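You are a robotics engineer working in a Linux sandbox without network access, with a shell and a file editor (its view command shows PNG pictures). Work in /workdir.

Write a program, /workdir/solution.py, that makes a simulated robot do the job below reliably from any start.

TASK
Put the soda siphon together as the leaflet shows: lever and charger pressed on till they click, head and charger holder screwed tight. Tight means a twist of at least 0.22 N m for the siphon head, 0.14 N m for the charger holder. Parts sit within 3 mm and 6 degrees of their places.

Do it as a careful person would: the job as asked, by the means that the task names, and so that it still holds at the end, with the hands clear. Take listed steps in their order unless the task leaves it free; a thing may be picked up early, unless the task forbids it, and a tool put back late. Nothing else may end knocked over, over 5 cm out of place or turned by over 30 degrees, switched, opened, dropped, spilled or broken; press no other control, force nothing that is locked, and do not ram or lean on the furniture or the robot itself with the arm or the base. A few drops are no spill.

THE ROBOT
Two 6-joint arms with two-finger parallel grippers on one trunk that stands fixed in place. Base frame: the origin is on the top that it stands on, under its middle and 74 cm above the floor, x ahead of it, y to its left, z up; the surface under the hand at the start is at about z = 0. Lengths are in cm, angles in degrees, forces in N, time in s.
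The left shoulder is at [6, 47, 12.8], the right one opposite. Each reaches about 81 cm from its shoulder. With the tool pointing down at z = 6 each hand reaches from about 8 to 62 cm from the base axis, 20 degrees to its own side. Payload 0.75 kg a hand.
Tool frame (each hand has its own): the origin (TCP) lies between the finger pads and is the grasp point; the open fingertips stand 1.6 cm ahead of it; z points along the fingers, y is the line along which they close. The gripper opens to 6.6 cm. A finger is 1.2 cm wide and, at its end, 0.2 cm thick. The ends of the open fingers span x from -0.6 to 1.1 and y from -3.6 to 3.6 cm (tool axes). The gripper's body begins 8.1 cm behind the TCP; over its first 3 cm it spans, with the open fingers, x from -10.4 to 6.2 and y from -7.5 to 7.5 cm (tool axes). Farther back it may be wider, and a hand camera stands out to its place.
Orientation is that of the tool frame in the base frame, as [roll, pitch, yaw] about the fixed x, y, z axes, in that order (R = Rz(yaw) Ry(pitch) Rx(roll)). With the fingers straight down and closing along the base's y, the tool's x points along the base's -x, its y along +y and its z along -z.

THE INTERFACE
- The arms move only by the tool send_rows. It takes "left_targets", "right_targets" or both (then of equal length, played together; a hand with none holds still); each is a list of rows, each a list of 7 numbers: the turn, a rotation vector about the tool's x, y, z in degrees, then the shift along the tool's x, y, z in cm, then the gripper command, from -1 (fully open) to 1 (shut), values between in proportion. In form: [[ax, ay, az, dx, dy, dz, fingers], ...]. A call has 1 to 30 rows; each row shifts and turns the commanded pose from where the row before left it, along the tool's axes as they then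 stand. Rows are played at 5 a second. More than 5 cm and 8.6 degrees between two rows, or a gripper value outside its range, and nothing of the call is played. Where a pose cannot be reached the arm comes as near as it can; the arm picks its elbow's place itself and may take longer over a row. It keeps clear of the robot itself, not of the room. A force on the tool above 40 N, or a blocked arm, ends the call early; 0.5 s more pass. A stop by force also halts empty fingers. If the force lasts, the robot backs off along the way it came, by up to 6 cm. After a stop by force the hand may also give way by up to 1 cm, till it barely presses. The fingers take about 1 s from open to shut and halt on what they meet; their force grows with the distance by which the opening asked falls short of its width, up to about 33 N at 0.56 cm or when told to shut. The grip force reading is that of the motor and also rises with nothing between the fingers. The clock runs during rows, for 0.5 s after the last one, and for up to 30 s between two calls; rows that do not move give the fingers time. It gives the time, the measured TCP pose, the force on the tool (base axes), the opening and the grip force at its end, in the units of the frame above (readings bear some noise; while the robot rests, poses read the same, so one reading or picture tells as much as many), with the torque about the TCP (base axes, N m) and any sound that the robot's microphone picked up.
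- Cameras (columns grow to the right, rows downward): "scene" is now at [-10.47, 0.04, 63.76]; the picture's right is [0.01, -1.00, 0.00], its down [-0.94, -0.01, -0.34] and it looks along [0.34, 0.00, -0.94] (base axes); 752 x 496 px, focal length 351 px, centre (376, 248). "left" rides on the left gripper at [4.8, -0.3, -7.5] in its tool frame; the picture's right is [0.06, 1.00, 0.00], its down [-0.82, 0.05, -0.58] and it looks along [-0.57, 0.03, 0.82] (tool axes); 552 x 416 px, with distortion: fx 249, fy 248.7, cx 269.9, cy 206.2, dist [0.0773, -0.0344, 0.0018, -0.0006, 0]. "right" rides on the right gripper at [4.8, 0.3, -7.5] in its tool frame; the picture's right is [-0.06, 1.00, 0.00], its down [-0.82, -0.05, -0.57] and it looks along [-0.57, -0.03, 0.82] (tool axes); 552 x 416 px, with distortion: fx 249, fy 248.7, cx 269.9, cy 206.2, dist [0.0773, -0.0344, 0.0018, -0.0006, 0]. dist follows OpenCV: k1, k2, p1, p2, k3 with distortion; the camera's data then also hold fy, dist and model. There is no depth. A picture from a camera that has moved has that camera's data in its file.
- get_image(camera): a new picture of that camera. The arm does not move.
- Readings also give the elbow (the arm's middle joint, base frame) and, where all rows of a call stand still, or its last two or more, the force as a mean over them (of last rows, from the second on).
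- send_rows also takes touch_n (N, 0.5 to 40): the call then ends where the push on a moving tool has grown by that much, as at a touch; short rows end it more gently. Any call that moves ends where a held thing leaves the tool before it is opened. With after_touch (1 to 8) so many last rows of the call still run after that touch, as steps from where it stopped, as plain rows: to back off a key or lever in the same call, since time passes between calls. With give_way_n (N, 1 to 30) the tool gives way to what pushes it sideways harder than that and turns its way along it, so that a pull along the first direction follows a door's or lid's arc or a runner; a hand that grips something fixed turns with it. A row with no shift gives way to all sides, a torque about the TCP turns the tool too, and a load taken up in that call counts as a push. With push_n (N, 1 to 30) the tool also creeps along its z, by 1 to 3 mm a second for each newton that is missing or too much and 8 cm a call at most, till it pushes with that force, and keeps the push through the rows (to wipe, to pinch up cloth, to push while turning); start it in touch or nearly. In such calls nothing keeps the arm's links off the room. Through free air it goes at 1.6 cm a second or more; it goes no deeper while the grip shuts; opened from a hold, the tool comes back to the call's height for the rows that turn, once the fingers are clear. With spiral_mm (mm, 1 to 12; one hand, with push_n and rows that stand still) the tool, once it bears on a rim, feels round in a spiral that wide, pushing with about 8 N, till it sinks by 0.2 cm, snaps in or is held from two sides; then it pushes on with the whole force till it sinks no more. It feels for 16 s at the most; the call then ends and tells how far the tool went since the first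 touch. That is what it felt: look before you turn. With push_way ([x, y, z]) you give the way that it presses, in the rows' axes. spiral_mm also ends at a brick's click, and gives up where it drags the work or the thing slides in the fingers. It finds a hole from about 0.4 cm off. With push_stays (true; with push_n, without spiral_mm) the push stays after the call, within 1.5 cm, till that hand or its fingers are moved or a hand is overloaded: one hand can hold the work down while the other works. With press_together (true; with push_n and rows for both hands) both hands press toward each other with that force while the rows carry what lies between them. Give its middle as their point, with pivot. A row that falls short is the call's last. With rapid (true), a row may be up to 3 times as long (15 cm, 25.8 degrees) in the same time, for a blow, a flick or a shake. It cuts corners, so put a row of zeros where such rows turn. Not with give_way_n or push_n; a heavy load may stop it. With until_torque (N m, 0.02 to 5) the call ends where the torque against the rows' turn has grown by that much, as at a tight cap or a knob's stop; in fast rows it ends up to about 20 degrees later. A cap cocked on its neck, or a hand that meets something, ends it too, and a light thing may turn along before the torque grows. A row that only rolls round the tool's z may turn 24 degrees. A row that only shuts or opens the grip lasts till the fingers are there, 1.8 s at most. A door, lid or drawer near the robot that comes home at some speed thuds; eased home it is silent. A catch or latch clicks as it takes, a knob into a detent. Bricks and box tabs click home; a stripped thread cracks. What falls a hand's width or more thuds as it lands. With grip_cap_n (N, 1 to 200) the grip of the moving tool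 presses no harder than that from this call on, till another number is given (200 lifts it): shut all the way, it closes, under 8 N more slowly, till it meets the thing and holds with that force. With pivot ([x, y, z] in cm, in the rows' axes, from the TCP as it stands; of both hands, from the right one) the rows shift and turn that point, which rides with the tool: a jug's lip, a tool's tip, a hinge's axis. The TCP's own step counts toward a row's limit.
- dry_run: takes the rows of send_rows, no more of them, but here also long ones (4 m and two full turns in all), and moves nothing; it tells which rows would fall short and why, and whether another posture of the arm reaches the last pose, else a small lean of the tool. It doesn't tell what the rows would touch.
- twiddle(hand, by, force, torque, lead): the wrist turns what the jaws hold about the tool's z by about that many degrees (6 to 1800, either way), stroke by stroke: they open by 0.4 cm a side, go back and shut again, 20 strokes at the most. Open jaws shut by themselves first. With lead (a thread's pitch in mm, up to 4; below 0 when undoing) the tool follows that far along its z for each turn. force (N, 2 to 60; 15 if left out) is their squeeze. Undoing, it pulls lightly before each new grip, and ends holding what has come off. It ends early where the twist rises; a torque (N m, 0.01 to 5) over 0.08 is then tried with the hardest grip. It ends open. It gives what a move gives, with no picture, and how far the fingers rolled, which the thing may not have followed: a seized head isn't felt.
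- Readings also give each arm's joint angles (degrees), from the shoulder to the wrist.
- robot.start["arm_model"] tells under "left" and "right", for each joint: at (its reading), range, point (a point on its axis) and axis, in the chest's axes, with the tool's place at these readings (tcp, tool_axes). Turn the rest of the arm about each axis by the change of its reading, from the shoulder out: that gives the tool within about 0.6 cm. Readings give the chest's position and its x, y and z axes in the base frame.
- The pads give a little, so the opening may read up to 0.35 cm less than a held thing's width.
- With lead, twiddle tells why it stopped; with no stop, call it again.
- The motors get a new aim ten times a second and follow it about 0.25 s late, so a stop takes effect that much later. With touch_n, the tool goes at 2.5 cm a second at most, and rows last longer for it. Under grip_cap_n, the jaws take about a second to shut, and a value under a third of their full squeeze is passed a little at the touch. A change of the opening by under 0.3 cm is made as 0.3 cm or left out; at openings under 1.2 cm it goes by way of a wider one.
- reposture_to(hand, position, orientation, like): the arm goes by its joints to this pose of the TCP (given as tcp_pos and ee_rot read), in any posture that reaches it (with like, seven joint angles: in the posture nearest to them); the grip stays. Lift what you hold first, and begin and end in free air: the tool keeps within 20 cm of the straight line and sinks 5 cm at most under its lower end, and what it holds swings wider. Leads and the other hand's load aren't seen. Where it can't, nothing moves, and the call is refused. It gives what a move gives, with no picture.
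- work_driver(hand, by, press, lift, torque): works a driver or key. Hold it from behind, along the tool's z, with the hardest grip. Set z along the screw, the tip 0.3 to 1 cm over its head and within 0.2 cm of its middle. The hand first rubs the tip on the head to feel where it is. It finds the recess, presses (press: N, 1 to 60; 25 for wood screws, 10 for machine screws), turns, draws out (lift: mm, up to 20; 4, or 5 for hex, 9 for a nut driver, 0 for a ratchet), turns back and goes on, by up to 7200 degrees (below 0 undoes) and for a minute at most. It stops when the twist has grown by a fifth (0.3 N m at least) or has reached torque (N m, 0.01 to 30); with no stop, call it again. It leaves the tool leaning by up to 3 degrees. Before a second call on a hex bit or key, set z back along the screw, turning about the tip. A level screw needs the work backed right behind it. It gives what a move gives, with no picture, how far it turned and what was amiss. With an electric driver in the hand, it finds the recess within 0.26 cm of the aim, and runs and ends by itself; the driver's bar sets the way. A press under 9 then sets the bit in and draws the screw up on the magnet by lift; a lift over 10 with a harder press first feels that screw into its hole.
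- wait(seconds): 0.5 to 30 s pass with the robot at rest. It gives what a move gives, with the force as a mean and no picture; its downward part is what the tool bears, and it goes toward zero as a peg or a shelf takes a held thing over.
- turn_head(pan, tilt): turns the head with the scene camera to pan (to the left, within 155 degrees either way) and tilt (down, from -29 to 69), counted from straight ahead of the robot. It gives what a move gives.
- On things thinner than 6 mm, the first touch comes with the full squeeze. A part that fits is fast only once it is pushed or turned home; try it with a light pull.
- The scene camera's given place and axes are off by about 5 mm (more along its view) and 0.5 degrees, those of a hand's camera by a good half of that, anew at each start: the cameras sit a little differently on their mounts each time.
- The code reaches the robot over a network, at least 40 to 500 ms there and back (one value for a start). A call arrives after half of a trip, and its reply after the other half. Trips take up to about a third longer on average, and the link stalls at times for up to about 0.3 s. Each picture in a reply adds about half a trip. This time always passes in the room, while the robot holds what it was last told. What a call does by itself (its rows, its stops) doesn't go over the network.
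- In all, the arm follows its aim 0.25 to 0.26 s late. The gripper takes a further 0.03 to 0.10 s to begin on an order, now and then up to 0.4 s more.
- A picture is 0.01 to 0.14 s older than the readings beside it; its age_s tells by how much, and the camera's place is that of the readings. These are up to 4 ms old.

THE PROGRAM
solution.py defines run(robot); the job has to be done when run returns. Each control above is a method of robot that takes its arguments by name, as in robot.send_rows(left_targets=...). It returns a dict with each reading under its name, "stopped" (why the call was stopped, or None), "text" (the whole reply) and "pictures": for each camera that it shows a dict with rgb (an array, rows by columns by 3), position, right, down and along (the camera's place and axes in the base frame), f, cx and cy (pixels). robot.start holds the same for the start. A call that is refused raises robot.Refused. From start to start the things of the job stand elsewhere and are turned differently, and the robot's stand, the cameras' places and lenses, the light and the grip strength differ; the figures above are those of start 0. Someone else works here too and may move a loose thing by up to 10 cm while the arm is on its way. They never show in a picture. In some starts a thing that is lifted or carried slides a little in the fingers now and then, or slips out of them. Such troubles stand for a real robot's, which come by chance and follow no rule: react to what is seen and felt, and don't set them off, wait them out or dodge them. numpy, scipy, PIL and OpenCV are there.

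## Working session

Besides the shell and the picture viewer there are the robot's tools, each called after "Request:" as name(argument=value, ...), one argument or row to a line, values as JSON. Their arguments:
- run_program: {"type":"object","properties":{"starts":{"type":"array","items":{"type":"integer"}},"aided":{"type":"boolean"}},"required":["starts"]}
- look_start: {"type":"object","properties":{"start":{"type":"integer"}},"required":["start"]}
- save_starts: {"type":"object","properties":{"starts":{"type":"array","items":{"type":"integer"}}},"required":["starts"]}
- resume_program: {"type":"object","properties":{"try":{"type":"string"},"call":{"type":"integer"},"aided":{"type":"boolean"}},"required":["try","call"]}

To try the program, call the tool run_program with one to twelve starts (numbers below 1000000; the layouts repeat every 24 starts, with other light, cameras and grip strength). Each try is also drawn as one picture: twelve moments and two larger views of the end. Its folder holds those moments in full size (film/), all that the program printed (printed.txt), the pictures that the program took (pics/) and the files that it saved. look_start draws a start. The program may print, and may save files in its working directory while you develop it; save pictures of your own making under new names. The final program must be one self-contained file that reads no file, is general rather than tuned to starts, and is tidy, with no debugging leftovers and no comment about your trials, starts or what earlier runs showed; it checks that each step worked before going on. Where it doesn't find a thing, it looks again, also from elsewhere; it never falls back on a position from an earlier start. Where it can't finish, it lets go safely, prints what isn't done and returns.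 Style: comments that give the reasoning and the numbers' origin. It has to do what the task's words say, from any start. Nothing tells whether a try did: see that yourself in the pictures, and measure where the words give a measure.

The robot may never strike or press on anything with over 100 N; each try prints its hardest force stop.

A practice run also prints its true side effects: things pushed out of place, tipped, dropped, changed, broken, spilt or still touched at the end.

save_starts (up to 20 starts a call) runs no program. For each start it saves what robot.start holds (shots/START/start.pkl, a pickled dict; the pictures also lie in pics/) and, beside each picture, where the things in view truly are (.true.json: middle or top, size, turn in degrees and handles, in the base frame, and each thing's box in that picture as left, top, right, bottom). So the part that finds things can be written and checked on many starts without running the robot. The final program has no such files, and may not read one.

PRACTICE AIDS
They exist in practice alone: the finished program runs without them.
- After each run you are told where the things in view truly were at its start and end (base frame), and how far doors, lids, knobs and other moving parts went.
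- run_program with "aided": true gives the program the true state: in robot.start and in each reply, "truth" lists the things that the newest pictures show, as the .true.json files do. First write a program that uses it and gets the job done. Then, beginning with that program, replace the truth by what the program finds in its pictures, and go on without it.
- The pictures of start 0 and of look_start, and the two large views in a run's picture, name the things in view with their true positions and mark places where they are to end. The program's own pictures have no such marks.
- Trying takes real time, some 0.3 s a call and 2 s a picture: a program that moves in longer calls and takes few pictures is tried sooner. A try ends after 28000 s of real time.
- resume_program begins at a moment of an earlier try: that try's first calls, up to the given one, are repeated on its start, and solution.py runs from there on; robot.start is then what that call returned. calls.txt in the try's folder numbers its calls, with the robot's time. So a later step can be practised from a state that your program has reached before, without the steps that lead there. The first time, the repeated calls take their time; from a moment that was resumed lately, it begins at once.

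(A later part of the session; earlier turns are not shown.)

```bash
cd /workdir; cat src/a_geo.py src/b_shape.py src/c_kin.py src/d_body.py
```

```text
import copy
import re
from collections import namedtuple

import cv2
import numpy as np
from scipy.sparse.csgraph import dijkstra
from scipy.spatial.transform import Rotation

# ---------------------------------------------------------------- geometry
# Lengths are in cm and angles in degrees; a pose is a 4 x 4 matrix.

X, Y, Z = np.eye(3)
SIDE = {"left": 1, "right": -1}
OTHER = {"left": "right", "right": "left"}
inv = np.linalg.inv
norm = np.linalg.norm


def unit(v):
    return v / (norm(v, axis=-1, keepdims=True) + 1e-12)


def rot(vector):
    return Rotation.from_rotvec(np.radians(vector)).as_matrix()


def rotvec(R):
    return np.degrees(Rotation.from_matrix(R).as_rotvec())


def pose(p=(0, 0, 0), R=np.eye(3)):
    p, R = np.asarray(p, float), np.asarray(R, float)
    T = np.zeros(np.broadcast_shapes(p.shape[:-1], R.shape[:-2]) + (4, 4))
    T[..., :3, :3], T[..., :3, 3], T[..., 3, 3] = R, p, 1
    return T


def turn(vector):
    return pose(R=rot(vector))


def apply(T, points):
    return points @ np.swapaxes(T[..., :3, :3], -1, -2) + (T[:3, 3] if T.ndim == 2 else T[..., None, :3, 3])


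def nudge(T, step):
    """T shifted by step[:3] and turned about its own origin by step[3:], both in the outer axes."""
    return pose(T[:3, 3] + step[:3], rot(step[3:]) @ T[:3, :3])


def gap(A, B):
    """The step that nudges A onto B."""
    return np.r_[B[:3, 3] - A[:3, 3], rotvec(B[:3, :3] @ A[:3, :3].T)]


def wrap(angle):
    return (angle + 180) % 360 - 180


def heading(v):
    return np.degrees(np.arctan2(v[..., 1], v[..., 0]))


def angle_between(a, b):
    return np.degrees(np.arccos(np.clip((unit(a) * unit(b)).sum(-1), -1, 1)))


# ---------------------------------------------------------------- shapes

class Shape:
    """A surface made of skins, each a stack of rings with one paint for every band between two rings."""

    def __init__(self, *skins, grain=0.25):
        quads, paints, edges = [], [], []
        for rings, paint in skins:
            after = np.roll(rings, -1, axis=1)
            bands, sides = len(rings) - 1, rings.shape[1]
            face = len(paints) + np.arange(bands * sides).reshape(bands, sides)
            quads += list(np.stack([rings[:-1], after[:-1], after[1:], rings[1:]], 2).reshape(-1, 4, 3))
            paints += list(np.repeat(paint.split() * (bands if " " not in paint else 1), sides))
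            edges += zip(rings[1:-1].reshape(-1, 3), after[1:-1].reshape(-1, 3), face[1:].ravel(), face[:-1].ravel())
            edges += zip(rings[:-1].reshape(-1, 3), rings[1:].reshape(-1, 3),
                         np.roll(face, 1, axis=1).ravel(), face.ravel())
        self.quads, self.paint = np.array(quads), np.array(paints)
        self.normals = unit(np.cross(self.quads[:, 2] - self.quads[:, 0], self.quads[:, 3] - self.quads[:, 1]))
        # Every edge is cut into short pieces; each knows the faces to its left and to its right.
        a, b, left, right = map(np.array, zip(*edges))
        count = np.maximum(1, np.round(norm(b - a, axis=1) / grain)).astype(int)
        which = np.repeat(np.arange(len(a)), count)
        along = np.concatenate([(np.arange(n) + 0.5) / n for n in count])[:, None]
        self.mid = a[which] + along * (b - a)[which]
        self.run = ((b - a) / count[:, None])[which]
        self.left, self.right = left[which], right[which]
        corners = self.quads.reshape(-1, 3)
        self.centre = (corners.min(0) + corners.max(0)) / 2
        self.radius = norm(corners - self.centre, axis=1).max()

    def facing(self, eye):
        return ((eye - self.quads[:, 0]) * self.normals).sum(1) > 0

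    def hides(self, eye, points, slack=0.12):
        """Which points lie behind this shape as seen from eye (all in the shape's own frame)."""
        front = self.facing(eye)
        quads, rays = self.quads[front] - eye, points - eye
        inside = np.ones((len(rays), len(quads)), bool)
        for k in range(4):
            inside &= rays @ np.cross(quads[:, k], quads[:, (k + 1) % 4]).T <= 1e-9
        i, j = np.nonzero(inside)
        normals = self.normals[front][j]
        share = (quads[j, 0] * normals).sum(1) / np.minimum((rays[i] * normals).sum(1), -1e-9)
        hidden = np.zeros(len(rays), bool)
        hidden[i[(share > 0) & ((1 - share) * norm(rays[i], axis=1) > slack)]] = True
        return hidden

    def outline(self, eye):
        """The visible edge pieces: place, run, outward direction, paint inside and paint outside ("" if unknown)."""
        front = self.facing(eye)
        a, b = front[self.left], front[self.right]
        pick = np.nonzero((a != b) | (a & b & (self.paint[self.left] != self.paint[self.right])))[0]
        mid, a, b = self.mid[pick], a[pick], b[pick]
        run = self.run[pick] * np.where(a, 1, -1)[:, None]
        out = unit(np.cross(run, eye - mid))
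        inner = self.paint[np.where(a, self.left[pick], self.right[pick])]
        outer = np.where(a & b, self.paint[self.right[pick]], "")
        seen = ~self.hides(eye, mid + 0.02 * out * (outer == "")[:, None])
        return mid[seen], run[seen], out[seen], inner[seen], outer[seen]


def lathe(profile, paint, at=(0, 0, 0), sides=32):
    """A skin of revolution; the profile (radius, height) runs from the bottom outward, up, and inward."""
    r, z = np.array(profile, float).T[:, :, None]
    a = np.arange(sides) * 2 * np.pi / sides
    r = r * (1 + 0.33 * (np.pi / sides) ** 2)  # the polygon's mean radius is the circle's
    return np.stack([r * np.cos(a), r * np.sin(a), z + 0 * a], -1) + at, paint


def sweep(path, section, paint):
    """A skin with closed ends along a path in the y-z plane; section holds (along x, across) for its corners."""
    path = np.array(path, float)
    ways = unit(np.diff(path, axis=0))
    across = np.cross(unit(np.r_[ways[:1], ways[:-1] + ways[1:], ways[-1:]]), X)
    section = np.array(section, float)
    rings = path[:, None] + section[:, :1] * X + section[:, 1:] * across[:, None]
    return np.r_[rings[:1] * 0 + path[0], rings, rings[:1] * 0 + path[-1]], paint


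def oblong(a, b):
    return np.array([(1, -1), (1, 1), (-1, 1), (-1, -1)]) * (a / 2, b / 2)


def box(size, foot, paint):
    return sweep([foot, np.add(foot, size[2] * Z)], oblong(*size[:2]), paint)


def hoop(radius, sides=12):
    a = np.arange(sides) * 2 * np.pi / sides
    return radius * np.c_[np.cos(a), np.sin(a)]


# The parts as measured in close pictures, each upright as it is in the finished siphon, origin under its axis.
# Faces painted "any" mirror their surroundings or lie in shade; their edges are not looked for.
SOCKET = 3.42
SHAPES = {
    "bottle": Shape(lathe([(0, 0), (3.1, 0), (3.1, 0.9), (3, 0.9), (3, 11), (2.93, 11.95), (2.49, 13), (1.41, 13.55),
                           (1.41, 15.4), (1.13, 15.4), (1.13, 12), (0, 12)],
                          "any black any any any any any any white any any"), grain=0.3),
    "neck tube": Shape(lathe([(0.74, 0), (1.02, 0), (1.02, 4.6), (1.4, 4.6), (1.4, 4.8), (0.74, 4.8), (0.74, 0)],
                             "pale pale pale white white any")),
    "dip tube": Shape(lathe([(0, 0), (0.39, 0), (0.39, 13), (0.65, 13.75), (1.39, 13.75), (1.39, 13.95), (0.48, 13.95),
                             (0.48, 15.3), (0, 15.3)], "pale pale grey grey grey grey grey grey"), grain=0.4),
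    "gasket": Shape(lathe([(0.56, 0), (1.34, 0), (1.34, 0.8), (0.56, 0.8), (0.56, 0)], "red")),
    "head": Shape(lathe([(0, 0), (2.05, 0), (2.05, 2.4), (1.82, 4.3), (1, 4.5), (0, 4.6)], "any any any white white"),
                  lathe([(0, 2.6), (1.15, 2.6), (1.15, 3.6), (0.94, 3.6), (0.94, 4.67), (0.54, 4.67), (0.54, 3.6),
                         (0, 3.6)], "any any any gold gold any any", SOCKET * X, 24),
                  box((1, 1.5, 1), (2.2, 0, 2.6), "any"), box((0.78, 0.78, 1.1), (0, 0, 4.4), "any"),
                  sweep([(0, -1.7, 3.46), (0, -4.15, 3.39), (0, -5.47, 1.33)], hoop(0.53), "black")),
    "lever": Shape(box((1.57, 1.57, 1.04), (0, 0, 0), "black"), box((1.55, 2.02, 0.6), (0, 0.25, 1.04), "black"),
                   sweep([(0, 1.1, 1.47), (0, 5.22, 0.28)], oblong(1.38, 0.44), "black")),
    "charger": Shape(lathe([(0, 0), (0.42, 0), (0.42, 1.05), (0.88, 2.06), (0.88, 6.05), (0.64, 6.35), (0, 6.5)],
                           "gold", sides=24)),
    "holder": Shape(lathe([(0, 6), (1, 6), (1, 0), (1.31, 0), (1.35, 6.45), (1.14, 7), (0, 7)],
                          "black black black black black any", sides=24)),
    "block": Shape(box((19, 7, 3), (0, 0, 0), "any any birch"), grain=0.5),
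    "leaflet": Shape(sweep([(0, 0, 0.1), (0, 15, 26.2)], oblong(42, 0.3), "paper"), grain=1.5),
}


# ---------------------------------------------------------------- kinematics
# The chain and the joints' ranges are those of robot.start["arm_model"], without its dummy third joint.

LOW = np.array([-175, -104, 2, -175, -105, -175.0])
HIGH = np.array([175, 70, 178, 175, 126, 175.0])
AXES = np.array([-Z, Y, Y, -Z, Y, -Z])                 # of the left arm; the right one mirrors those along z
LINKS = np.array([(0, 0, 0), (6, 0, 30), (0, 0, 30), (0, 0, 0), (0, 0, 0), (0, 0, 20.0)])
MASSES = ((1, 0.79, (2, 0, 20.6)), (2, 0.32, (0, 0, 10.6)), (2, 0.41, (0, 0, 25.1)),
          (4, 0.12, (0, 0, 4.7)), (5, 0.55, (-0.8, 0, 10.5)))  # link, kg, place: typical of an arm of this size
DOWN = np.diag([-1.0, 1, -1])


def shoulder(hand):
    return np.array([6, 47 * SIDE[hand], 12.8])


def joint_axes(hand):
    return AXES * (1, 1, SIDE[hand])


def spin(axis, angle):
    """Rotation matrices about one unit axis, for an array of angles."""
    K = np.cross(np.eye(3), axis)
    a = np.radians(angle)[..., None, None]
    return np.eye(3) + np.sin(a) * K + (1 - np.cos(a)) * (K @ K)


def chain(q, hand):
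    """Poses of the six links, each at its joint, and of the tool, for joint angles q (..., 6)."""
    R, p, out = np.eye(3), shoulder(hand), []
    for k, axis in enumerate(joint_axes(hand)):
        R = R @ spin(axis, q[..., k])
        out.append(pose(p, R))
        p = p + R @ LINKS[k]
    return np.stack(out + [pose(p, R)], -3)


def forward(q, hand):
    return chain(q, hand)[..., 6, :, :]


def lever_arms(q, hand):
    """The joints' axes, and the places of the links, in the base frame."""
    links = chain(q, hand)
    return np.einsum("...kij,kj->...ki", links[..., :6, :3, :3], joint_axes(hand)), links


def jacobian(q, hand):
    """Shift (cm) and turn (degrees) of the tool for one degree of each joint."""
    axes, links = lever_arms(q, hand)
    return np.c_[np.radians(np.cross(axes, links[6, :3, 3] - links[:6, :3, 3])), axes].T


def gravity(q, hand):
    """The torque (N m) that the arm's own weight puts on each joint."""
    axes, links = lever_arms(q, hand)
    torque = np.zeros(q.shape)
    for k, mass, place in MASSES:
        arm = (links[..., k, :3, :] @ np.r_[place, 1])[..., None, :] - links[..., :k + 1, :3, 3]
        torque[..., :k + 1] += (axes[..., :k + 1, :] * np.cross(arm, -0.0981 * mass * Z)).sum(-1)
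    return torque


def backward(T, hand, bend):
    """Joint angles for tool poses T, elbow up; bend (+1 or -1) is the sign of the wrist's pitch. NaN: too far."""
    s, R = SIDE[hand], T[..., :3, :3]
    wrist = T[..., :3, 3] - LINKS[5, 2] * R[..., 2] - shoulder(hand)
    upper, fore, kink = norm(LINKS[1]), LINKS[2, 2], np.arctan2(LINKS[1, 0], LINKS[1, 2])
    cos = ((wrist ** 2).sum(-1) - upper ** 2 - fore ** 2) / (2 * upper * fore)
    fold = np.arccos(np.where(abs(cos) < 1, cos, np.nan))
    lean = (np.arctan2(norm(wrist[..., :2], axis=-1), wrist[..., 2])
            - np.arctan2(fore * np.sin(fold), upper + fore * np.cos(fold)))
    q2, q3 = np.degrees(lean - kink), np.degrees(fold + kink)
    W = np.swapaxes(spin(Z, heading(wrist)) @ spin(Y, q2 + q3), -1, -2) @ R
    q4 = np.degrees(np.arctan2(bend * W[..., 1, 2], bend * W[..., 0, 2]))
    q5 = bend * np.degrees(np.arccos(np.clip(W[..., 2, 2], -1, 1)))
    q6 = np.degrees(np.arctan2(bend * W[..., 2, 1], -bend * W[..., 2, 0]))
    return np.stack([-s * heading(wrist), q2, q3, -s * q4, q5, -s * q6], -1)


def refine(q, T, hand):
    """Joint angles near q (read to 0.1 degree) that agree with the finer reading T of the tool's pose."""
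    weight = np.r_[[100] * 3, [20] * 3]
    A = np.r_[weight[:, None] * jacobian(q, hand), 25 * np.eye(6)]
    return q + np.linalg.lstsq(A, np.r_[weight * gap(forward(q, hand), T), np.zeros(6)], rcond=None)[0]


def aimed(azimuth, tilt, roll=0):
    """Tool axes: straight down, then tilted toward the azimuth with the camera underneath, then rolled."""
    azimuth, tilt, roll = np.broadcast_arrays(azimuth, tilt, roll)
    return spin(Z, azimuth) @ spin(Y, -tilt) @ DOWN @ spin(Z, roll)


# ---------------------------------------------------------------- room
# The arms are sets of balls (x, y, z, radius); everything else is boxes and cylinders.

def balls(a, b, count):
    return np.linspace(a, b, count)


def solid(low, high, round_=False, frame=np.eye(4)):
    low, high = np.array(low, float), np.array(high, float)
    return frame @ pose((low + high) / 2), (high - low) / 2, round_


def post(radius, z0, z1, x=0.0, y=0.0, frame=np.eye(4)):
    return solid((x - radius, y - radius, z0), (x + radius, y + radius, z1), True, frame)


# The robot's fixed parts, from pictures: the camera mast, and each arm's plate, column and rear box.
STAND = [post(5, -1, 4.6), post(3.9, 4, 11), post(1.9, 0, 60, frame=pose(10 * Z, rot(-17.3 * Y)))]
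for y in (47, -47):
    STAND += [post(10.4, -1, 1.1, 6, y), post(7, 0, 9, 6, y), post(5.5, 8, 15.5, 6, y),
              solid((-14, y - 5.5, -1), (0, y + 5.5, 6.5))]

SOLIDS = {
    "bottle": [post(3.15, 0, 13.2), post(1.45, 13, 15.4)],
    "neck tube": [post(1.4, 0, 4.8)],
    "dip tube": [post(0.5, 0, 15.3), post(1.4, 13.7, 14)],
    "gasket": [post(1.35, 0, 0.8)],
    "head": [post(2.05, 0, 4.6), post(0.55, 4, 5.5), post(1.15, 2.6, 4.7, SOCKET), solid((-0.55, -6, 1), (0.55, -2, 4))],
    "lever": [solid((-0.8, -0.8, 0), (0.8, 5.3, 1.7))],
    "charger": [post(0.9, 0, 6.5)],
    "holder": [post(1.35, 0, 7)],
    "block": [solid((-9.5, -3.5, 0), (9.5, 3.5, 3))],
    # The board with all that stands under it, and whatever it may hide from the camera behind it.
    "leaflet": [solid((-21.3, 0, -20), (21.3, 30.7, 0.4), frame=turn(60 * X)), solid((-34, 18, 0), (34, 50, 27))],
    # What screwing needs round the bottle's axis: room for the fingers and the spout, and for the hand's body.
    "work": [post(6.4, 14, 21), post(14, 24, 60)],
}

PAD_X, TIP = 0.3, 1.6   # the fingers' centre line, and their tips, in the tool's frame
HAND = np.r_[balls((-0.4, -6.3, -9.2, 2.1), (-0.4, 6.3, -9.2, 2.1), 7),      # rail
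             balls((1.1, -6.3, -9.2, 2.1), (1.1, 6.3, -9.2, 2.1), 7),
             balls((3.4, 0, -8.8, 1.0), (5.1, 0, -8.4, 1.7), 2),             # hand camera
             balls((-1.6, 0, -12, 3.6), (-9.4, 0, -12, 3.7), 4),             # motor and bracket
             balls((0, 0, -15.5, 4.2), (0, 0, -20, 4.2), 3)]                 # wrist
FOREARM = balls((0, 0, 0, 3.8), (0, 0, 25, 3.8), 8)
UPPER_ARM = balls((0, 0, 7, 3.6), (0, 0, 30, 3.6), 7)


def finger_section(z):
    """Half the width, and the thickness, of the wedge-shaped finger at this z of the tool's frame."""
    back = np.minimum(TIP - z, 7.6)
    return 0.52 + 0.27 * back, 0.2 + 0.36 * back


def finger_balls(opening):
    z = np.array([1.5, 1.1, 0.5, -0.3, -1.3, -2.6, -4.1, -5.8, -7.2])
    half, thick = finger_section(z)
    return np.concatenate([np.c_[PAD_X + edge * (half - thick / 2), side * (opening + thick) / 2, z, 0.56 * thick]
                           for side in (1, -1) for edge in (1, -1)])


def finger_shape(opening, side, spare):
    """One finger as the hand camera sees it, made larger by spare on all sides."""
    rings = []
    for z in (-8, -8, -5, TIP + spare, TIP + spare):
        half, thick = finger_section(z - (z < 0))
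        rings.append(np.c_[oblong(2 * (half + spare), thick + 2 * spare) + (PAD_X, side * (opening + thick) / 2),
                           [z] * 4])
    rings[0], rings[-1] = rings[0] * 0 + rings[0].mean(0), rings[-1] * 0 + rings[-1].mean(0)
    return np.array(rings), "black"


def placed(name, T):
    return [(T @ frame, half, round_) for frame, half, round_ in SOLIDS[name]]


def distance(solids, points):
    """Signed distance from each point to the nearest solid."""
    flat = points.reshape(-1, 3).astype(np.float32)
    best = np.full(len(flat), 99.0, np.float32)
    for frame, half, round_ in solids:
        frame, half = frame.astype(np.float32), half.astype(np.float32)
        x, y, z = abs(frame[:3, :3].T @ (flat - frame[:3, 3]).T)
        x, y = (np.hypot(x, y) - half[0], np.float32(-99)) if round_ else (x - half[0], y - half[1])
        z = z - half[2]
        outside = np.sqrt(np.maximum(x, 0) ** 2 + np.maximum(y, 0) ** 2 + np.maximum(z, 0) ** 2)
        best = np.minimum(best, outside + np.minimum(np.maximum(np.maximum(x, y), z), 0))
    return best.reshape(points.shape[:-1])


def blocked(solids, spheres, eye, points):
    """Which points are hidden from eye by these solids and balls."""
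    rays = points - eye
    hidden = np.zeros(len(rays), bool)
    for frame, half, round_ in solids:
        half = half * ((0.85, 0.85, 1) if round_ else 1)
        start, way = (eye - frame[:3, 3]) @ frame[:3, :3], rays @ frame[:3, :3] + 1e-9
        a, b = (-half - start) / way, (half - start) / way
        enter, leave = np.minimum(a, b).max(1), np.maximum(a, b).min(1)
        hidden |= (enter < leave) & (leave > 0) & (enter < 1)
    centres, length = spheres[:, :3] - eye, norm(rays, axis=1)[:, None]
    along = (rays / length) @ centres.T
    inside = (centres ** 2).sum(1) - along ** 2 < spheres[:, 3] ** 2
    return hidden | (inside & (along > 0) & (along < length - spheres[:, 3])).any(1)


def spread(points, count):
    """So many of the points, as far from each other as can be."""
    chosen, far = [], norm(points - points.mean(0), axis=1)
    for _ in range(count):
        chosen.append(points[far.argmax()])
        far = np.minimum(far if len(chosen) > 1 else np.inf, norm(points - chosen[-1], axis=1))
    return np.array(chosen)


HULL = {name: spread(shape.mid, 70 if name == "bottle" else 24) for name, shape in SHAPES.items()}
```

```bash
cd /workdir; cat src/e_arm.py src/f_view.py
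```

```text
# ---------------------------------------------------------------- arms

OPEN = 6.6
PACE = np.array([0.2, 0.2, 0.15, 0.13, 0.13, 0.13])   # about how many rows a degree of each joint takes
COMPLIANCE = np.array([0.44, 0.43, 0.26, 0.6, 0.6, 4.0])   # degrees that a command leads for 1 N m read, as measured
LOADED = 0.62   # beyond its friction, a joint needs only this share of that lead

# What makes an arm's true pose differ from its reading, and the spread of each: zero of the six joints, shift and
# turn of the camera on its mount, give of the joints under the arm's weight, shift and tilt of the shoulder.
ZERO, MOUNT, GIVE, FOOT = (slice(k, k + 6) for k in range(0, 24, 6))
SPREAD = np.r_[1, 0.5, 0.5, 3, 2, 3, [0.3] * 6, 0.01, 0.05, 0.1, 0.4, 0.4, 0.01, [0.2] * 3, 0.4, 0.4, 0.01]


class Setback(Exception):
    """A step did not go as planned, and may be tried again."""


def eased(count):
    t = np.arange(1, count + 1) / count
    return t - 0.6 * np.sin(2 * np.pi * t) / (2 * np.pi)


def between(a, b, t):
    """Joint angles on the way from a to b. Where the wrist stretches, its two rolls share an axis and the arm
    could not tell them apart, so they stand still there."""
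    fine = np.linspace(0, 1, 60)
    free = np.cumsum(abs(a[4] + fine * (b[4] - a[4])) > 12) + 1e-6 * fine
    roll = np.interp(t, fine, (free - free[0]) / (free[-1] - free[0]))
    return a + np.stack([t, t, t, roll, t, roll], -1) * (b - a)


def in_range(q):
    """Clear of the joints' limits, of the stretched elbow and of the stretched wrist."""
    inside = (q > LOW + (5, 5, 26, 8, 4, 6)) & (q < HIGH - (5, 4, 8, 8, 6, 6))
    return inside.all(-1) & (abs(q[..., 4]) > 18)


class Arm:
    """Joint angles are always as read; poses are always true, as far as the calibration knows."""

    def __init__(self, robot, hand, sounds):
        self.robot, self.hand, self.sounds, self.other = robot, hand, sounds, None
        self.errors = np.zeros(24)
        self.opening = OPEN
        self.load = self.grasp = None   # the held part's name and its pose in the tool's frame, and by which grip it is held
        self.read(robot.start)
        self.mount = inv(forward(self.q, hand)) @ given_pose(robot.start["pictures"][hand])
        self.aim, self.readings = self.felt_aim(), 1   # the command, and from how many readings that is known
        self.random = np.random.default_rng(0)

    # ---- where it is

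    def read(self, reply):
        axes = Rotation.from_euler("xyz", reply[self.hand + "_ee_rot"], degrees=True).as_matrix()
        self.q = refine(np.delete(reply[self.hand + "_joint angles"], 2),
                        pose(reply[self.hand + "_tcp_pos"], axes), self.hand)
        self.reply, self.width = reply, reply[self.hand + "_gripper_width"]

    def foot(self):
        place = pose(shoulder(self.hand))
        return nudge(place, self.errors[FOOT]) @ inv(place)

    def links(self, q):
        q = q + self.errors[ZERO]
        return self.foot() @ chain(q + self.errors[GIVE] * gravity(q, self.hand), self.hand)

    def camera(self, q):
        return self.links(q)[..., 6, :, :] @ nudge(self.mount, self.errors[MOUNT])

    @property
    def tool(self):
        return self.links(self.q)[6]

    def joints(self, T, bend=None):
        q = backward(inv(self.foot()) @ T, self.hand, np.sign(self.q[4]) if bend is None else bend)
        return q - self.errors[GIVE] * gravity(q, self.hand) - self.errors[ZERO]

    def spheres(self, q=None):
        """The arm without its fingers, as balls in the base frame."""
        links = self.links(self.q if q is None else q)
        return np.concatenate([np.c_[apply(links[k], b[:, :3]), b[:, 3]]
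                               for k, b in ((6, HAND), (2, FOREARM), (1, UPPER_ARM))])

    def finger_spheres(self):
        local = finger_balls(self.width)
        return np.c_[apply(self.tool, local[:, :3]), local[:, 3]][local[:, 3] > 0.3]

    def clearance(self, q, things, opening=None, load=(), near=(), floor=0.0):
        """Room around the arm at joint angles q (n, 6). The load, which is the held part unless given, is meant to
        come close to the things named in near; it and the fingers may do so with the table if that is named."""
        links = self.links(q)
        fingers = finger_balls(max(self.width, self.opening) if opening is None else opening)
        rigid = np.r_[fingers, HAND]
        centres = np.concatenate([apply(links[:, k], b[:, :3]) for k, b in ((6, rigid), (2, FOREARM), (1, UPPER_ARM))], 1)
        radii = np.r_[rigid[:, 3], FOREARM[:, 3], UPPER_ARM[:, 3]]
        a, b, c = len(fingers), len(rigid), len(rigid) + len(FOREARM)
        low = 2.0 * ("table" in near)
        others = np.r_[self.other.spheres(), self.other.finger_spheres()]

        def apart(p, r, p2, r2):
            square = (p ** 2).sum(-1)[..., None] + (p2 ** 2).sum(-1)[..., None, :] - 2 * p @ np.swapaxes(p2, -1, -2)
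            return (np.sqrt(np.maximum(square, 0)) - r2).min(-1) - r

        room = [distance([s for thing in things.items() for s in placed(*thing)], centres) - radii,
                centres[:, :c, 2] - floor + low * (np.arange(c) < a) - radii[:c],
                distance(STAND, centres[:, :c]) - radii[:c],
                apart(centres, radii, others[:, :3], others[:, 3]),
                apart(centres[:, :b], radii[:b], centres[:, c:], radii[c:]) + 0.5,
                apart(centres[:, a:b - 3], radii[a:b - 3], centres[:, b:c], radii[b:c]) + 2.5]
        load = self.load if load == () else load
        if load:
            points = apply(links[:, 6] @ load[1], HULL[load[0]])
            solids = STAND + [s for thing in things.items() if thing[0] not in near for s in placed(*thing)]
            room += [distance(solids, points) - 0.1, points[..., 2] - floor + low,
                     apart(points, 0, others[:, :3], others[:, 3]), apart(points, 0, centres[:, c:], radii[c:])]
            if load[0] == "bottle":   # it is carried upright: a lean of 25 degrees counts as touching
                room.append(50 * ((links[:, 6] @ load[1])[:, 2, 2:3] - 0.906))
        return np.concatenate(room, 1).min(1)

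    # ---- how it moves

    def lag(self, q, slack=0):
        """How far each joint's command must lie beyond q: by its sag under the arm's weight, and by the share slack
        (-1 to 1) of its friction's dead band. Both were measured by moving the joints to and fro."""
        load = gravity(q, self.hand)
        sag = (0, -0.2, 0.1, 0, -0.05, 0) - load * (0, 0.177, 0.11, 0.8, 0.43, 0)
        return sag + slack * ((0.12, 0.47, 0.4, 0.08, 0.19, 0.17) + abs(load) * (0, 0.098, 0, 0, 0, 0))

    def effort(self):
        """The torque that each joint's motor works against, friction and all. The force is given for the wrist."""
        axes, links = lever_arms(self.q, self.hand)
        force = self.reply.get(self.hand + "_mean force", self.reply[self.hand + "_force"])
        return np.cross(axes, links[4, :3, 3] - links[:6, :3, 3]) @ force / 100 + axes @ self.reply[self.hand + "_torque"]

    def strain(self):
        """That effort as a lead of the command, and the most that friction alone accounts for."""
        return (0, 0.3, 0, 0, 0, 0) - COMPLIANCE * self.effort(), self.lag(self.q, 1) - self.lag(self.q)

    def felt_aim(self):
        """The arm does not tell its command, but the motors' effort shows how far off that lies."""
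        lead, band = self.strain()
        return self.q + self.lag(self.q) + LOADED * lead + (1 - LOADED) * np.clip(lead, -1.3 * band, 1.3 * band)

    def bearing(self, way):
        """With how many N the tool pushes along way at least: what shoulder or elbow do beyond their friction."""
        levers, (lead, band) = way @ np.degrees(jacobian(self.q, self.hand)[:3]) / 100, self.strain()
        return ((lead * np.sign(levers) - band) / COMPLIANCE / np.maximum(abs(levers), 0.2))[1:3].max()

    def rows(self, aims, longest=(8.5, 4.9)):
        out = []
        for a, b in zip([self.aim] + list(aims), aims):
            for count in range(1, 30):
                T = forward(np.linspace(a, b, count + 1), self.hand)
                steps = inv(T[:-1]) @ T[1:]
                rows = np.c_[rotvec(steps[:, :3, :3]), steps[:, :3, 3], [1 - 2 * self.opening / OPEN] * count]
                if norm(rows[:, :3], axis=1).max() < longest[0] and norm(rows[:, 3:6], axis=1).max() < longest[1]:
                    break
            out += rows.tolist()
        return out

    def play(self, aims, hold=2, free=False, **options):
        """Send the arm through these commands, and give it hold rows to come to rest. In free air (free), the
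        running mean that tells where its command lies gets one more value; a stop begins that mean anew."""
        rows = self.rows(list(aims) + [aims[-1]] * hold)
        self.aim = aims[-1]
        for k in range(0, len(rows), 30):
            reply = self.robot.send_rows(**{self.hand + "_targets": rows[k:k + 30]}, **options)
            self.read(reply)
            self.other.read(reply)
            self.sounds += re.findall("snap|pop", reply.get("heard") or "")
            if reply["stopped"]:
                self.aim, self.readings = self.felt_aim(), 1
                if "torque" not in reply["stopped"]:
                    raise Setback(f"the {self.hand} arm was stopped: {reply['stopped']}")
                return
        if free:
            self.readings = min(self.readings + 1, 5)
            self.aim = self.aim + (self.felt_aim() - self.aim) / self.readings

    def follow(self, path, **options):
        """Move through these joint angles, a row each, with the commands led by the joints' lag."""
        aims, last, sag = [], self.q, self.lag(self.q)
        slack = np.clip((self.aim - last - sag) / (self.lag(last, 1) - sag), -1, 1)
        for q in path:
            slack, last = np.clip(slack + (q - last) / 0.15, -1, 1), q
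            aims.append(q + self.lag(q, slack))
        self.play(aims, **options)

    def pushing(self, force):
        """The command at which the tool pushes with this force (N, base axes) where it now is."""
        lead = LOADED * COMPLIANCE * (force @ np.degrees(jacobian(self.q, self.hand)[:3])) / 100
        return self.q + lead + self.lag(self.q, np.clip(lead / 0.2, -1, 1))

    def push(self, force, rows=1, **options):
        self.play(np.linspace(self.aim, self.pushing(force), rows + 1)[1:], **options)

    def slide(self, *poses, pace=1.2, **options):
        """On straight lines through these poses, by about pace (cm) a row."""
        path = [self.q]
        for a, b in zip((self.tool,) + poses, poses):
            step = gap(a, b)
            t = eased(int(max(norm(step[:3]) / pace, norm(step[3:]) / 5)) + 1)[:, None]
            path += list(self.joints(pose(a[:3, 3] + t * step[:3], rot(t * step[3:]) @ a[:3, :3])))
        if not ((path > LOW) & (path < HIGH)).all() or abs(np.diff(path, axis=0)).max() > 25:
            raise Setback(f"the {self.hand} arm cannot reach along that line")
        self.follow(path[1:], **options)

    def creep(self, T, way, point=(0, 0, 0), step=0.25, force=4.0):
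        """Go on along way, in which the arm has just moved, until this point of the tool is where it is at pose T, or
        something holds it back with this force; tell how far is left. The command's turn is coarse (some 0.4 degrees), so
        only its place is changed, by small steps, each of which also takes back what the last one strayed."""
        point, behind = np.array(point, float), 0.0
        miss = apply(T, point) - apply(self.tool, point)
        while miss @ way > 0.07 and behind < np.interp(self.bearing(way) - force, (-0.01, 0, 3), (2, 0.3, 0.05)):
            ahead = min(miss @ way, step)
            shift = ahead * way + np.clip(0.8 * (miss - (miss @ way) * way), -0.2, 0.2)
            # The base joint moves the tool sideways alone, so its dead band has to be crossed on purpose.
            swing = jacobian(self.q, self.hand)[:3, 0]
            turn_ = shift @ swing / (swing @ swing)
            if abs(turn_) > 0.04:
                shift += swing * np.clip(0.1 * np.sign(turn_) - (self.aim - self.q)[0], *sorted((0, 0.2 * np.sign(turn_))))
            self.play([backward(pose(shift) @ forward(self.aim, self.hand), self.hand, np.sign(self.aim[4]))])
            before, miss = miss, apply(T, point) - apply(self.tool, point)
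            behind = max(0.0, behind + max(ahead, 0.15) - (before - miss) @ way - 0.08)
            note("   creep", miss, behind, gap(self.tool, T)[3:], self.bearing(way))
        return miss @ way

    def approach(self, T, way, last=0.5, **options):
        """Along way to the pose T: quickly, then the last stretch (cm) with care."""
        self.slide(pose(-last * way) @ T, pace=0.8)
        return self.creep(T, way, **options)

    def route(self, goal, things, margin=2.0, **options):
        """Corners of a free way to the goal: the shortest through postures above or behind its ends and random ones,
        its legs checked as needed."""
        ends = np.array([self.q, goal])
        least = self.clearance(ends, things, **options)

        def free(a, b):
            q = between(a, b, np.linspace(0, 1, int(2.5 * norm((b - a) * PACE)) + 3))
            # Near its two ends the way may be as tight as the ends themselves.
            allowed = (least - 0.15 + 0.5 * np.maximum(norm((q[:, None] - ends) * PACE, axis=2) - 0.5, 0)).min(1)
            return (self.clearance(q, things, **options) > np.minimum(allowed, margin)).all()

        if free(*ends):
            return ends
        up, back = np.array([(4, 0), (10, 0), (18, 0), (0, 5), (5, 5), (12, 5), (20, 8)]).T[:, :, None]
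        near = [self.joints(pose(up * Z) @ self.links(q)[6] @ pose(-back * Z), np.sign(q[4])) for q in ends]
        for wide in (0.5, 1.0, 1.6):
            nodes = ends[0] + self.random.random((300, 1)) * (ends[1] - ends[0])
            nodes += self.random.normal(size=(300, 6)) * (20, 18, 22, 25, 25, 50) * wide * self.random.random((300, 1))
            nodes = np.concatenate(near + [nodes])
            nodes = nodes[in_range(nodes)]
            nodes = np.r_[ends, nodes[self.clearance(nodes, things, **options) > margin + 0.2][:120]]
            cost, good = norm((nodes[:, None] - nodes) * PACE, axis=2) + 2, set()
            for _ in range(400):
                before = dijkstra(cost, indices=1, return_predecessors=True)[1]
                if before[0] < 0:
                    break
                way = [0]
                while way[-1] != 1:
                    way.append(before[way[-1]])
                for i, j in zip(way, way[1:]):
                    if (i, j) not in good and not free(nodes[i], nodes[j]):
                        cost[i, j] = cost[j, i] = 0
                        break
                    good.add((i, j))
                else:
                    return nodes[way]
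        raise Setback(f"the {self.hand} arm finds no free way")

    def travel(self, goal, things, **options):
        corners, path = self.route(goal, things, **options), []
        for a, b in zip(corners, corners[1:]):
            T = forward(between(a, b, np.linspace(0, 1, 21)), self.hand)
            steps = inv(T[:-1]) @ T[1:]
            count = 20 * max(norm(steps[:, :3, 3], axis=1).max() / 2.8, norm(rotvec(steps[:, :3, :3]), axis=1).max() / 5.3)
            path += [*between(a, b, eased(int(count) + 2)), b]
        self.follow(path, free=True)

    def grip(self, opening, **options):
        self.opening = opening
        self.play([self.aim], hold=3, **options)


# ---------------------------------------------------------------- pictures

def ramp(value, zero, one):
    return np.clip((value - zero) / (one - zero), 0, 1)


def sample(image, pixels):
    pixels = pixels.astype(np.float32)
    flat = pixels.reshape(-1, 2)
    flat = np.r_[flat, np.zeros((-len(flat) % 256, 2), np.float32)].reshape(-1, 256, 2)
    if not flat.size:
        return np.zeros(pixels.shape[:-1] + image.shape[2:], np.float32)
    out = cv2.remap(image, flat, None, cv2.INTER_LINEAR, borderMode=cv2.BORDER_REPLICATE)
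    return out.reshape((-1,) + image.shape[2:])[:pixels.size // 2].reshape(pixels.shape[:-1] + image.shape[2:])


def given_pose(picture):
    axes = Rotation.from_matrix(np.array([picture["right"], picture["down"], picture["along"]]).T)
    return pose(picture["position"], axes.as_matrix())


class View:
    """A picture with its lens, its place (camera), and what of the robot was in the way when it was taken."""

    def __init__(self, picture, arms=(), arm=None):
        self.rgb, self.given, self.arm = picture["rgb"], given_pose(picture), arm
        self.camera = self.given
        self.focal = np.array([picture["f"], picture.get("fy", picture["f"])])
        self.centre = np.array([picture["cx"], picture["cy"]]) - 0.5   # counted from the first pixel's middle
        self.lens = np.array(picture.get("dist", np.zeros(5)), float)
        self.tool = self.fingers = self.wood = None
        self.maps, self.held = {}, []   # held: shape and pose of a part in the fingers, which hides what is behind it
        if arm:
            # The camera's given place is a fresh reading of the arm.
            self.q = arm.q = refine(arm.q, self.camera @ inv(arm.mount), arm.hand)
            self.fingers = Shape(*(finger_shape(arm.width, side, 0.12) for side in (1, -1)), grain=9)
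            self.locate()
        self.spheres = np.concatenate([np.zeros((0, 4))] + [a.spheres()[len(HAND) * (a is arm):] for a in arms]
                                      + [a.finger_spheres() for a in arms if a is not arm])

    def locate(self):
        self.tool, self.camera = self.arm.links(self.q)[6], self.arm.camera(self.q)

    @property
    def eye(self):
        return self.camera[:3, 3]

    def project(self, points):
        local = (points - self.eye) @ self.camera[:3, :3]
        x, y = np.moveaxis(local[..., :2] / np.maximum(local[..., 2:], 0.01), -1, 0)
        k1, k2, p1, p2, k3 = self.lens
        rr = np.minimum(x * x + y * y, 2.6)  # the lens model holds only inside the picture
        radial = 1 + rr * (k1 + rr * (k2 + rr * k3))
        bent = [x * radial + 2 * p1 * x * y + p2 * (rr + 2 * x * x), y * radial + p1 * (rr + 2 * y * y) + 2 * p2 * x * y]
        return np.stack(bent, -1) * self.focal + self.centre

    def bearings(self, pixels):
        """Unit rays through these pixels, in the camera's axes."""
        flat = ((pixels - self.centre) / self.focal).reshape(-1, 1, 2)
        flat = cv2.undistortPointsIter(flat, np.eye(3), self.lens, None, None, (3, 30, 1e-9)).reshape(-1, 2)
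        return unit(np.c_[flat, np.ones(len(flat))])

    def sees(self, points, things=()):
        """Which points are in the picture, and hidden neither by the robot nor by things (name, pose)."""
        pixels = self.project(points)
        seen = ((pixels > 3) & (pixels < np.array(self.rgb.shape[1::-1]) - 4)).all(1)
        seen &= (points - self.eye) @ self.camera[:3, 2] > 1
        seen[seen] = ~blocked(STAND, self.spheres, self.eye, points[seen])
        screens = [(SHAPES[name], T) for name, T in things] + self.held + [(self.fingers, self.tool)] * bool(self.arm)
        for shape, T in screens:
            local, eye = apply(inv(T), points), apply(inv(T), self.eye)
            near = seen & (norm(np.cross(unit(local - eye), shape.centre - eye), axis=1) < shape.radius)
            if near.any():
                seen[near] = ~shape.hides(eye, local[near])
        return seen

    def table_colours(self):
        """Colours from the middle of the table, which is mostly bare wood."""
        points = np.mgrid[2:23, -32:33, 0:1].reshape(3, -1).T * 1.0
        return sample(self.rgb, self.project(points[self.sees(points)]))

    def paint(self, name):
        """How much each pixel looks like this paint (0 to 1). Colours are taken as log ratios to the bare wood,
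        which cancels the camera's brightness and cast: a neutral surface has warm = -0.28 and yellow = -0.44."""
        if name not in self.maps:
            r, g, b = np.log((self.rgb + np.float32(8)) / (self.wood + 8).astype(np.float32)).transpose(2, 0, 1)
            light, warm, yellow = g, r - g, g - b
            neutral = -warm - yellow
            self.maps[name] = {
                "black": lambda: np.maximum(ramp((r + g) / 2, -0.6, -1.25) * ramp(abs(warm), 0.9, 0.6),
                                            0.8 * self.paint("grey")),  # its sheen
                "red": lambda: ramp(warm, 0.25, 0.7),
                "teal": lambda: ramp(warm, -0.4, -0.9),
                "gold": lambda: ramp(yellow - 2 * warm, 0.12, 0.5) * ramp(yellow, -0.05, 0.15) * ramp(light, -1.2, -0.6),
                "white": lambda: ramp(neutral, 0.25, 0.6) * ramp(light, -0.5, 0.0) * ramp(warm, -0.9, -0.6),
                "paper": lambda: ramp(neutral, 0.2, 0.45) * ramp(light, -0.4, 0.0),
                "pale": lambda: ramp(neutral, 0.1, 0.45) * ramp(light, -1.0, -0.5),
                "grey": lambda: ramp(neutral, 0.35, 0.8) * ramp(light, 0.15, -0.15) * ramp(light, -1.5, -1.0)
                * ramp(warm, -0.9, -0.6),
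                "birch": lambda: ramp(light - warm, 0.05, 0.3) * ramp(neutral, 0.5, 0.35) * ramp(yellow, 0.35, 0.2),
                "wood": lambda: ramp(abs(warm), 0.16, 0.08) * ramp(abs(yellow - 0.08), 0.3, 0.2) * ramp(light, -0.9, -0.6),
            }[name]().astype(np.float32)
        return self.maps[name]

    def outline(self, shape, T, things=()):
        """The shape's visible edges at pose T: points, pixels, outward normals, lengths in pixels, and paints."""
        mid, run, out, inner, outer = shape.outline(apply(inv(T), self.eye))
        flip = inner == "any"
        paints, out = np.where(flip, outer, inner), np.where(flip[:, None], -out, out)
        points = apply(T, mid)
        keep = (paints != "") & (paints != "any")
        keep[keep] = self.sees(points[keep], things)
        points, pixels = points[keep], self.project(points[keep])
        along = self.project(points + 0.1 * run[keep] @ T[:3, :3].T) - pixels
        normals = unit(along[:, ::-1] * (1, -1))
        normals *= np.sign((normals * (self.project(points + 0.02 * out[keep] @ T[:3, :3].T) - pixels)).sum(1))[:, None]
        return points, pixels, normals, np.minimum(10 * norm(along, axis=1), 6), paints[keep]

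    def contrast(self, pixels, normals, paints, depth=1.5):
        """How much more of its paint lies just inside each edge than just outside (pixels: edges, ..., 2)."""
        out = np.zeros(pixels.shape[:-1])
        step = depth * normals.reshape((-1,) + (1,) * (pixels.ndim - 2) + (2,))
        for name in set(paints):
            k, image = paints == name, self.paint(name)
            out[k] = sample(image, pixels[k] - step[k]) - sample(image, pixels[k] + step[k])
        return out

    def edges(self, pixels, normals, paints, reach):
        """Along each normal: how far off the likeliest true edge is, in pixels, and how sure that is (0 to 1)."""
        offsets = np.arange(-np.ceil(reach) - 1, np.ceil(reach) + 1.1, 0.5)
        line = pixels[:, None] + offsets[:, None] * normals[:, None]
        if "smooth" not in self.maps:
            self.maps["smooth"] = cv2.GaussianBlur(self.rgb.astype(np.float32), (0, 0), 0.6)
        colours = sample(self.maps["smooth"], line)
        slope = norm(colours[:, 2:] - colours[:, :-2], axis=2)
        before, here, after, offsets = slope[:, :-2], slope[:, 1:-1], slope[:, 2:], offsets[2:-2]
        sure = ramp(self.contrast(line[:, 2:-2], normals, paints), 0.03, 0.4) * ramp(here, 2, 9)
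        merit = sure * np.sqrt(here) * (here >= before) * (here > after) * np.exp(-(offsets / reach) ** 2)
        i, k = np.arange(len(pixels)), merit.argmax(1)
        bulge = (before - after)[i, k] / np.minimum((before - 2 * here + after)[i, k], -1e-6)
        return offsets[k] + 0.25 * np.clip(bulge, -1, 1), sure[i, k] * (merit[i, k] > 0)


TRIALS = np.r_[np.zeros((1, 6)), np.random.default_rng(0).normal(size=(1500, 6))]


def fit(shape, start, views, spread_, things=(), frame=None):
    """The pose near start at which the shape's edges lie on those in the pictures, and the share that does.
    spread_ is how far it may have shifted and turned, along and about the axes of frame."""
    frame = pose(start[:3, 3]) if frame is None else frame
    pivot, axes, spread_ = frame[:3, 3], frame[:3, :3], np.array(spread_, float)
    x, found, total = np.zeros(6), 0.0, 0.0

    def moved():
        return frame @ pose(x[:3], rot(x[3:])) @ inv(frame) @ start

    def outlines():
        """Each view's edges, and how their pixels move with x."""
        for view in views:
            points, pixels, normals, length, paints = view.outline(shape, moved(), things)
            if len(points) > 3:
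                slope = np.stack([view.project(points + 0.01 * a) - pixels for a in np.eye(3)], -1) * 100
                lever = (points - pivot - axes @ x[:3])[:, None]
                flow = np.concatenate([slope @ axes, np.radians(np.cross(lever, slope) @ axes)], -1)
                yield view, pixels, normals, length, paints, flow

    for scale in (1, 0.3):  # first by trial, since the nearest edge need not be the right one
        steps = (scale * spread_ * TRIALS).astype(np.float32)
        merit = -0.5 * (((x + steps) / spread_) ** 2).sum(1)
        for view, pixels, normals, length, paints, flow in outlines():
            k = slice(None, None, len(pixels) // 50 + 1)
            tried = pixels[k, None] + steps @ flow[k].transpose(0, 2, 1)
            merit += 0.6 * k.step * length[k] @ view.contrast(tried, normals[k], paints[k], 1 + scale)
        x = x + steps[merit.argmax()]
    for span in (4, 2.5, 1.5, 1.5):
        H, pull, found, total = np.diag(spread_ ** -2), -x / spread_ ** 2, 0.0, 0.0
        for view, pixels, normals, length, paints, flow in outlines():
            off, sure = view.edges(pixels, normals, paints, span)
            J = np.einsum("ni,nij->nj", normals, flow)
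            weight = length * sure / (1 + (2 * off / span) ** 2) / span ** 2
            H += J.T @ (J * weight[:, None])
            pull += J.T @ (weight * off)
            found += (length * sure * ramp(abs(off), 1.6, 0.6)).sum()
            total += length.sum()
        x = x + np.linalg.solve(H, pull)
    return moved(), found / (total + 15)


def on_leaflet(across, up):
    return np.array([(x, 0.5 * s, 0.866 * s) for x in across for s in up])


def find_leaflet(view):
    """The leaflet's pose: the one that covers the most paper and has bare wood before it and on both sides."""
    zones = [(on_leaflet(np.linspace(-20, 20, 9), (1, 4, 9, 16)), 2), (on_leaflet((-22.5, -24), (0, 3, 6, 9)), -1),
             (on_leaflet((22.5, 24), (0, 3, 6, 9)), -1), (on_leaflet(np.linspace(-21, 21, 12), (-1, -2)) * (1, 2, 0), -1)]
    paper = cv2.blur(view.paint("paper") - view.paint("wood"), (5, 5))

    def merit(grid):
        T, total = pose(grid * (1, 1, 0), spin(Z, grid[:, 2])), 0
        for points, weight in zones:
            pixels = view.project(apply(T, points))
            total += weight * (sample(paper, pixels) * ((pixels > 0) & (pixels < paper.shape[::-1])).all(-1)).mean(1)
        return total

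    grid = np.mgrid[-40:51:2, -40:41:2, -180:180:6].reshape(3, -1).T * 1.0
    grid = grid[(spin(Z, grid[:, 2])[:, :2, 1] * grid[:, :2]).sum(1) > 4]  # it faces the robot
    for step in (0.7, 0.25):
        grid = grid[merit(grid).argmax()] + np.mgrid[-4:5, -4:5, -4:5].reshape(3, -1).T * (step, step, 2.5 * step)
    x, y, yaw = grid[merit(grid).argmax()]
    return fit(SHAPES["leaflet"], pose((x, y, 0), rot(yaw * Z)), [view], (1, 1, 0.01, 0.1, 0.1, 2))
```

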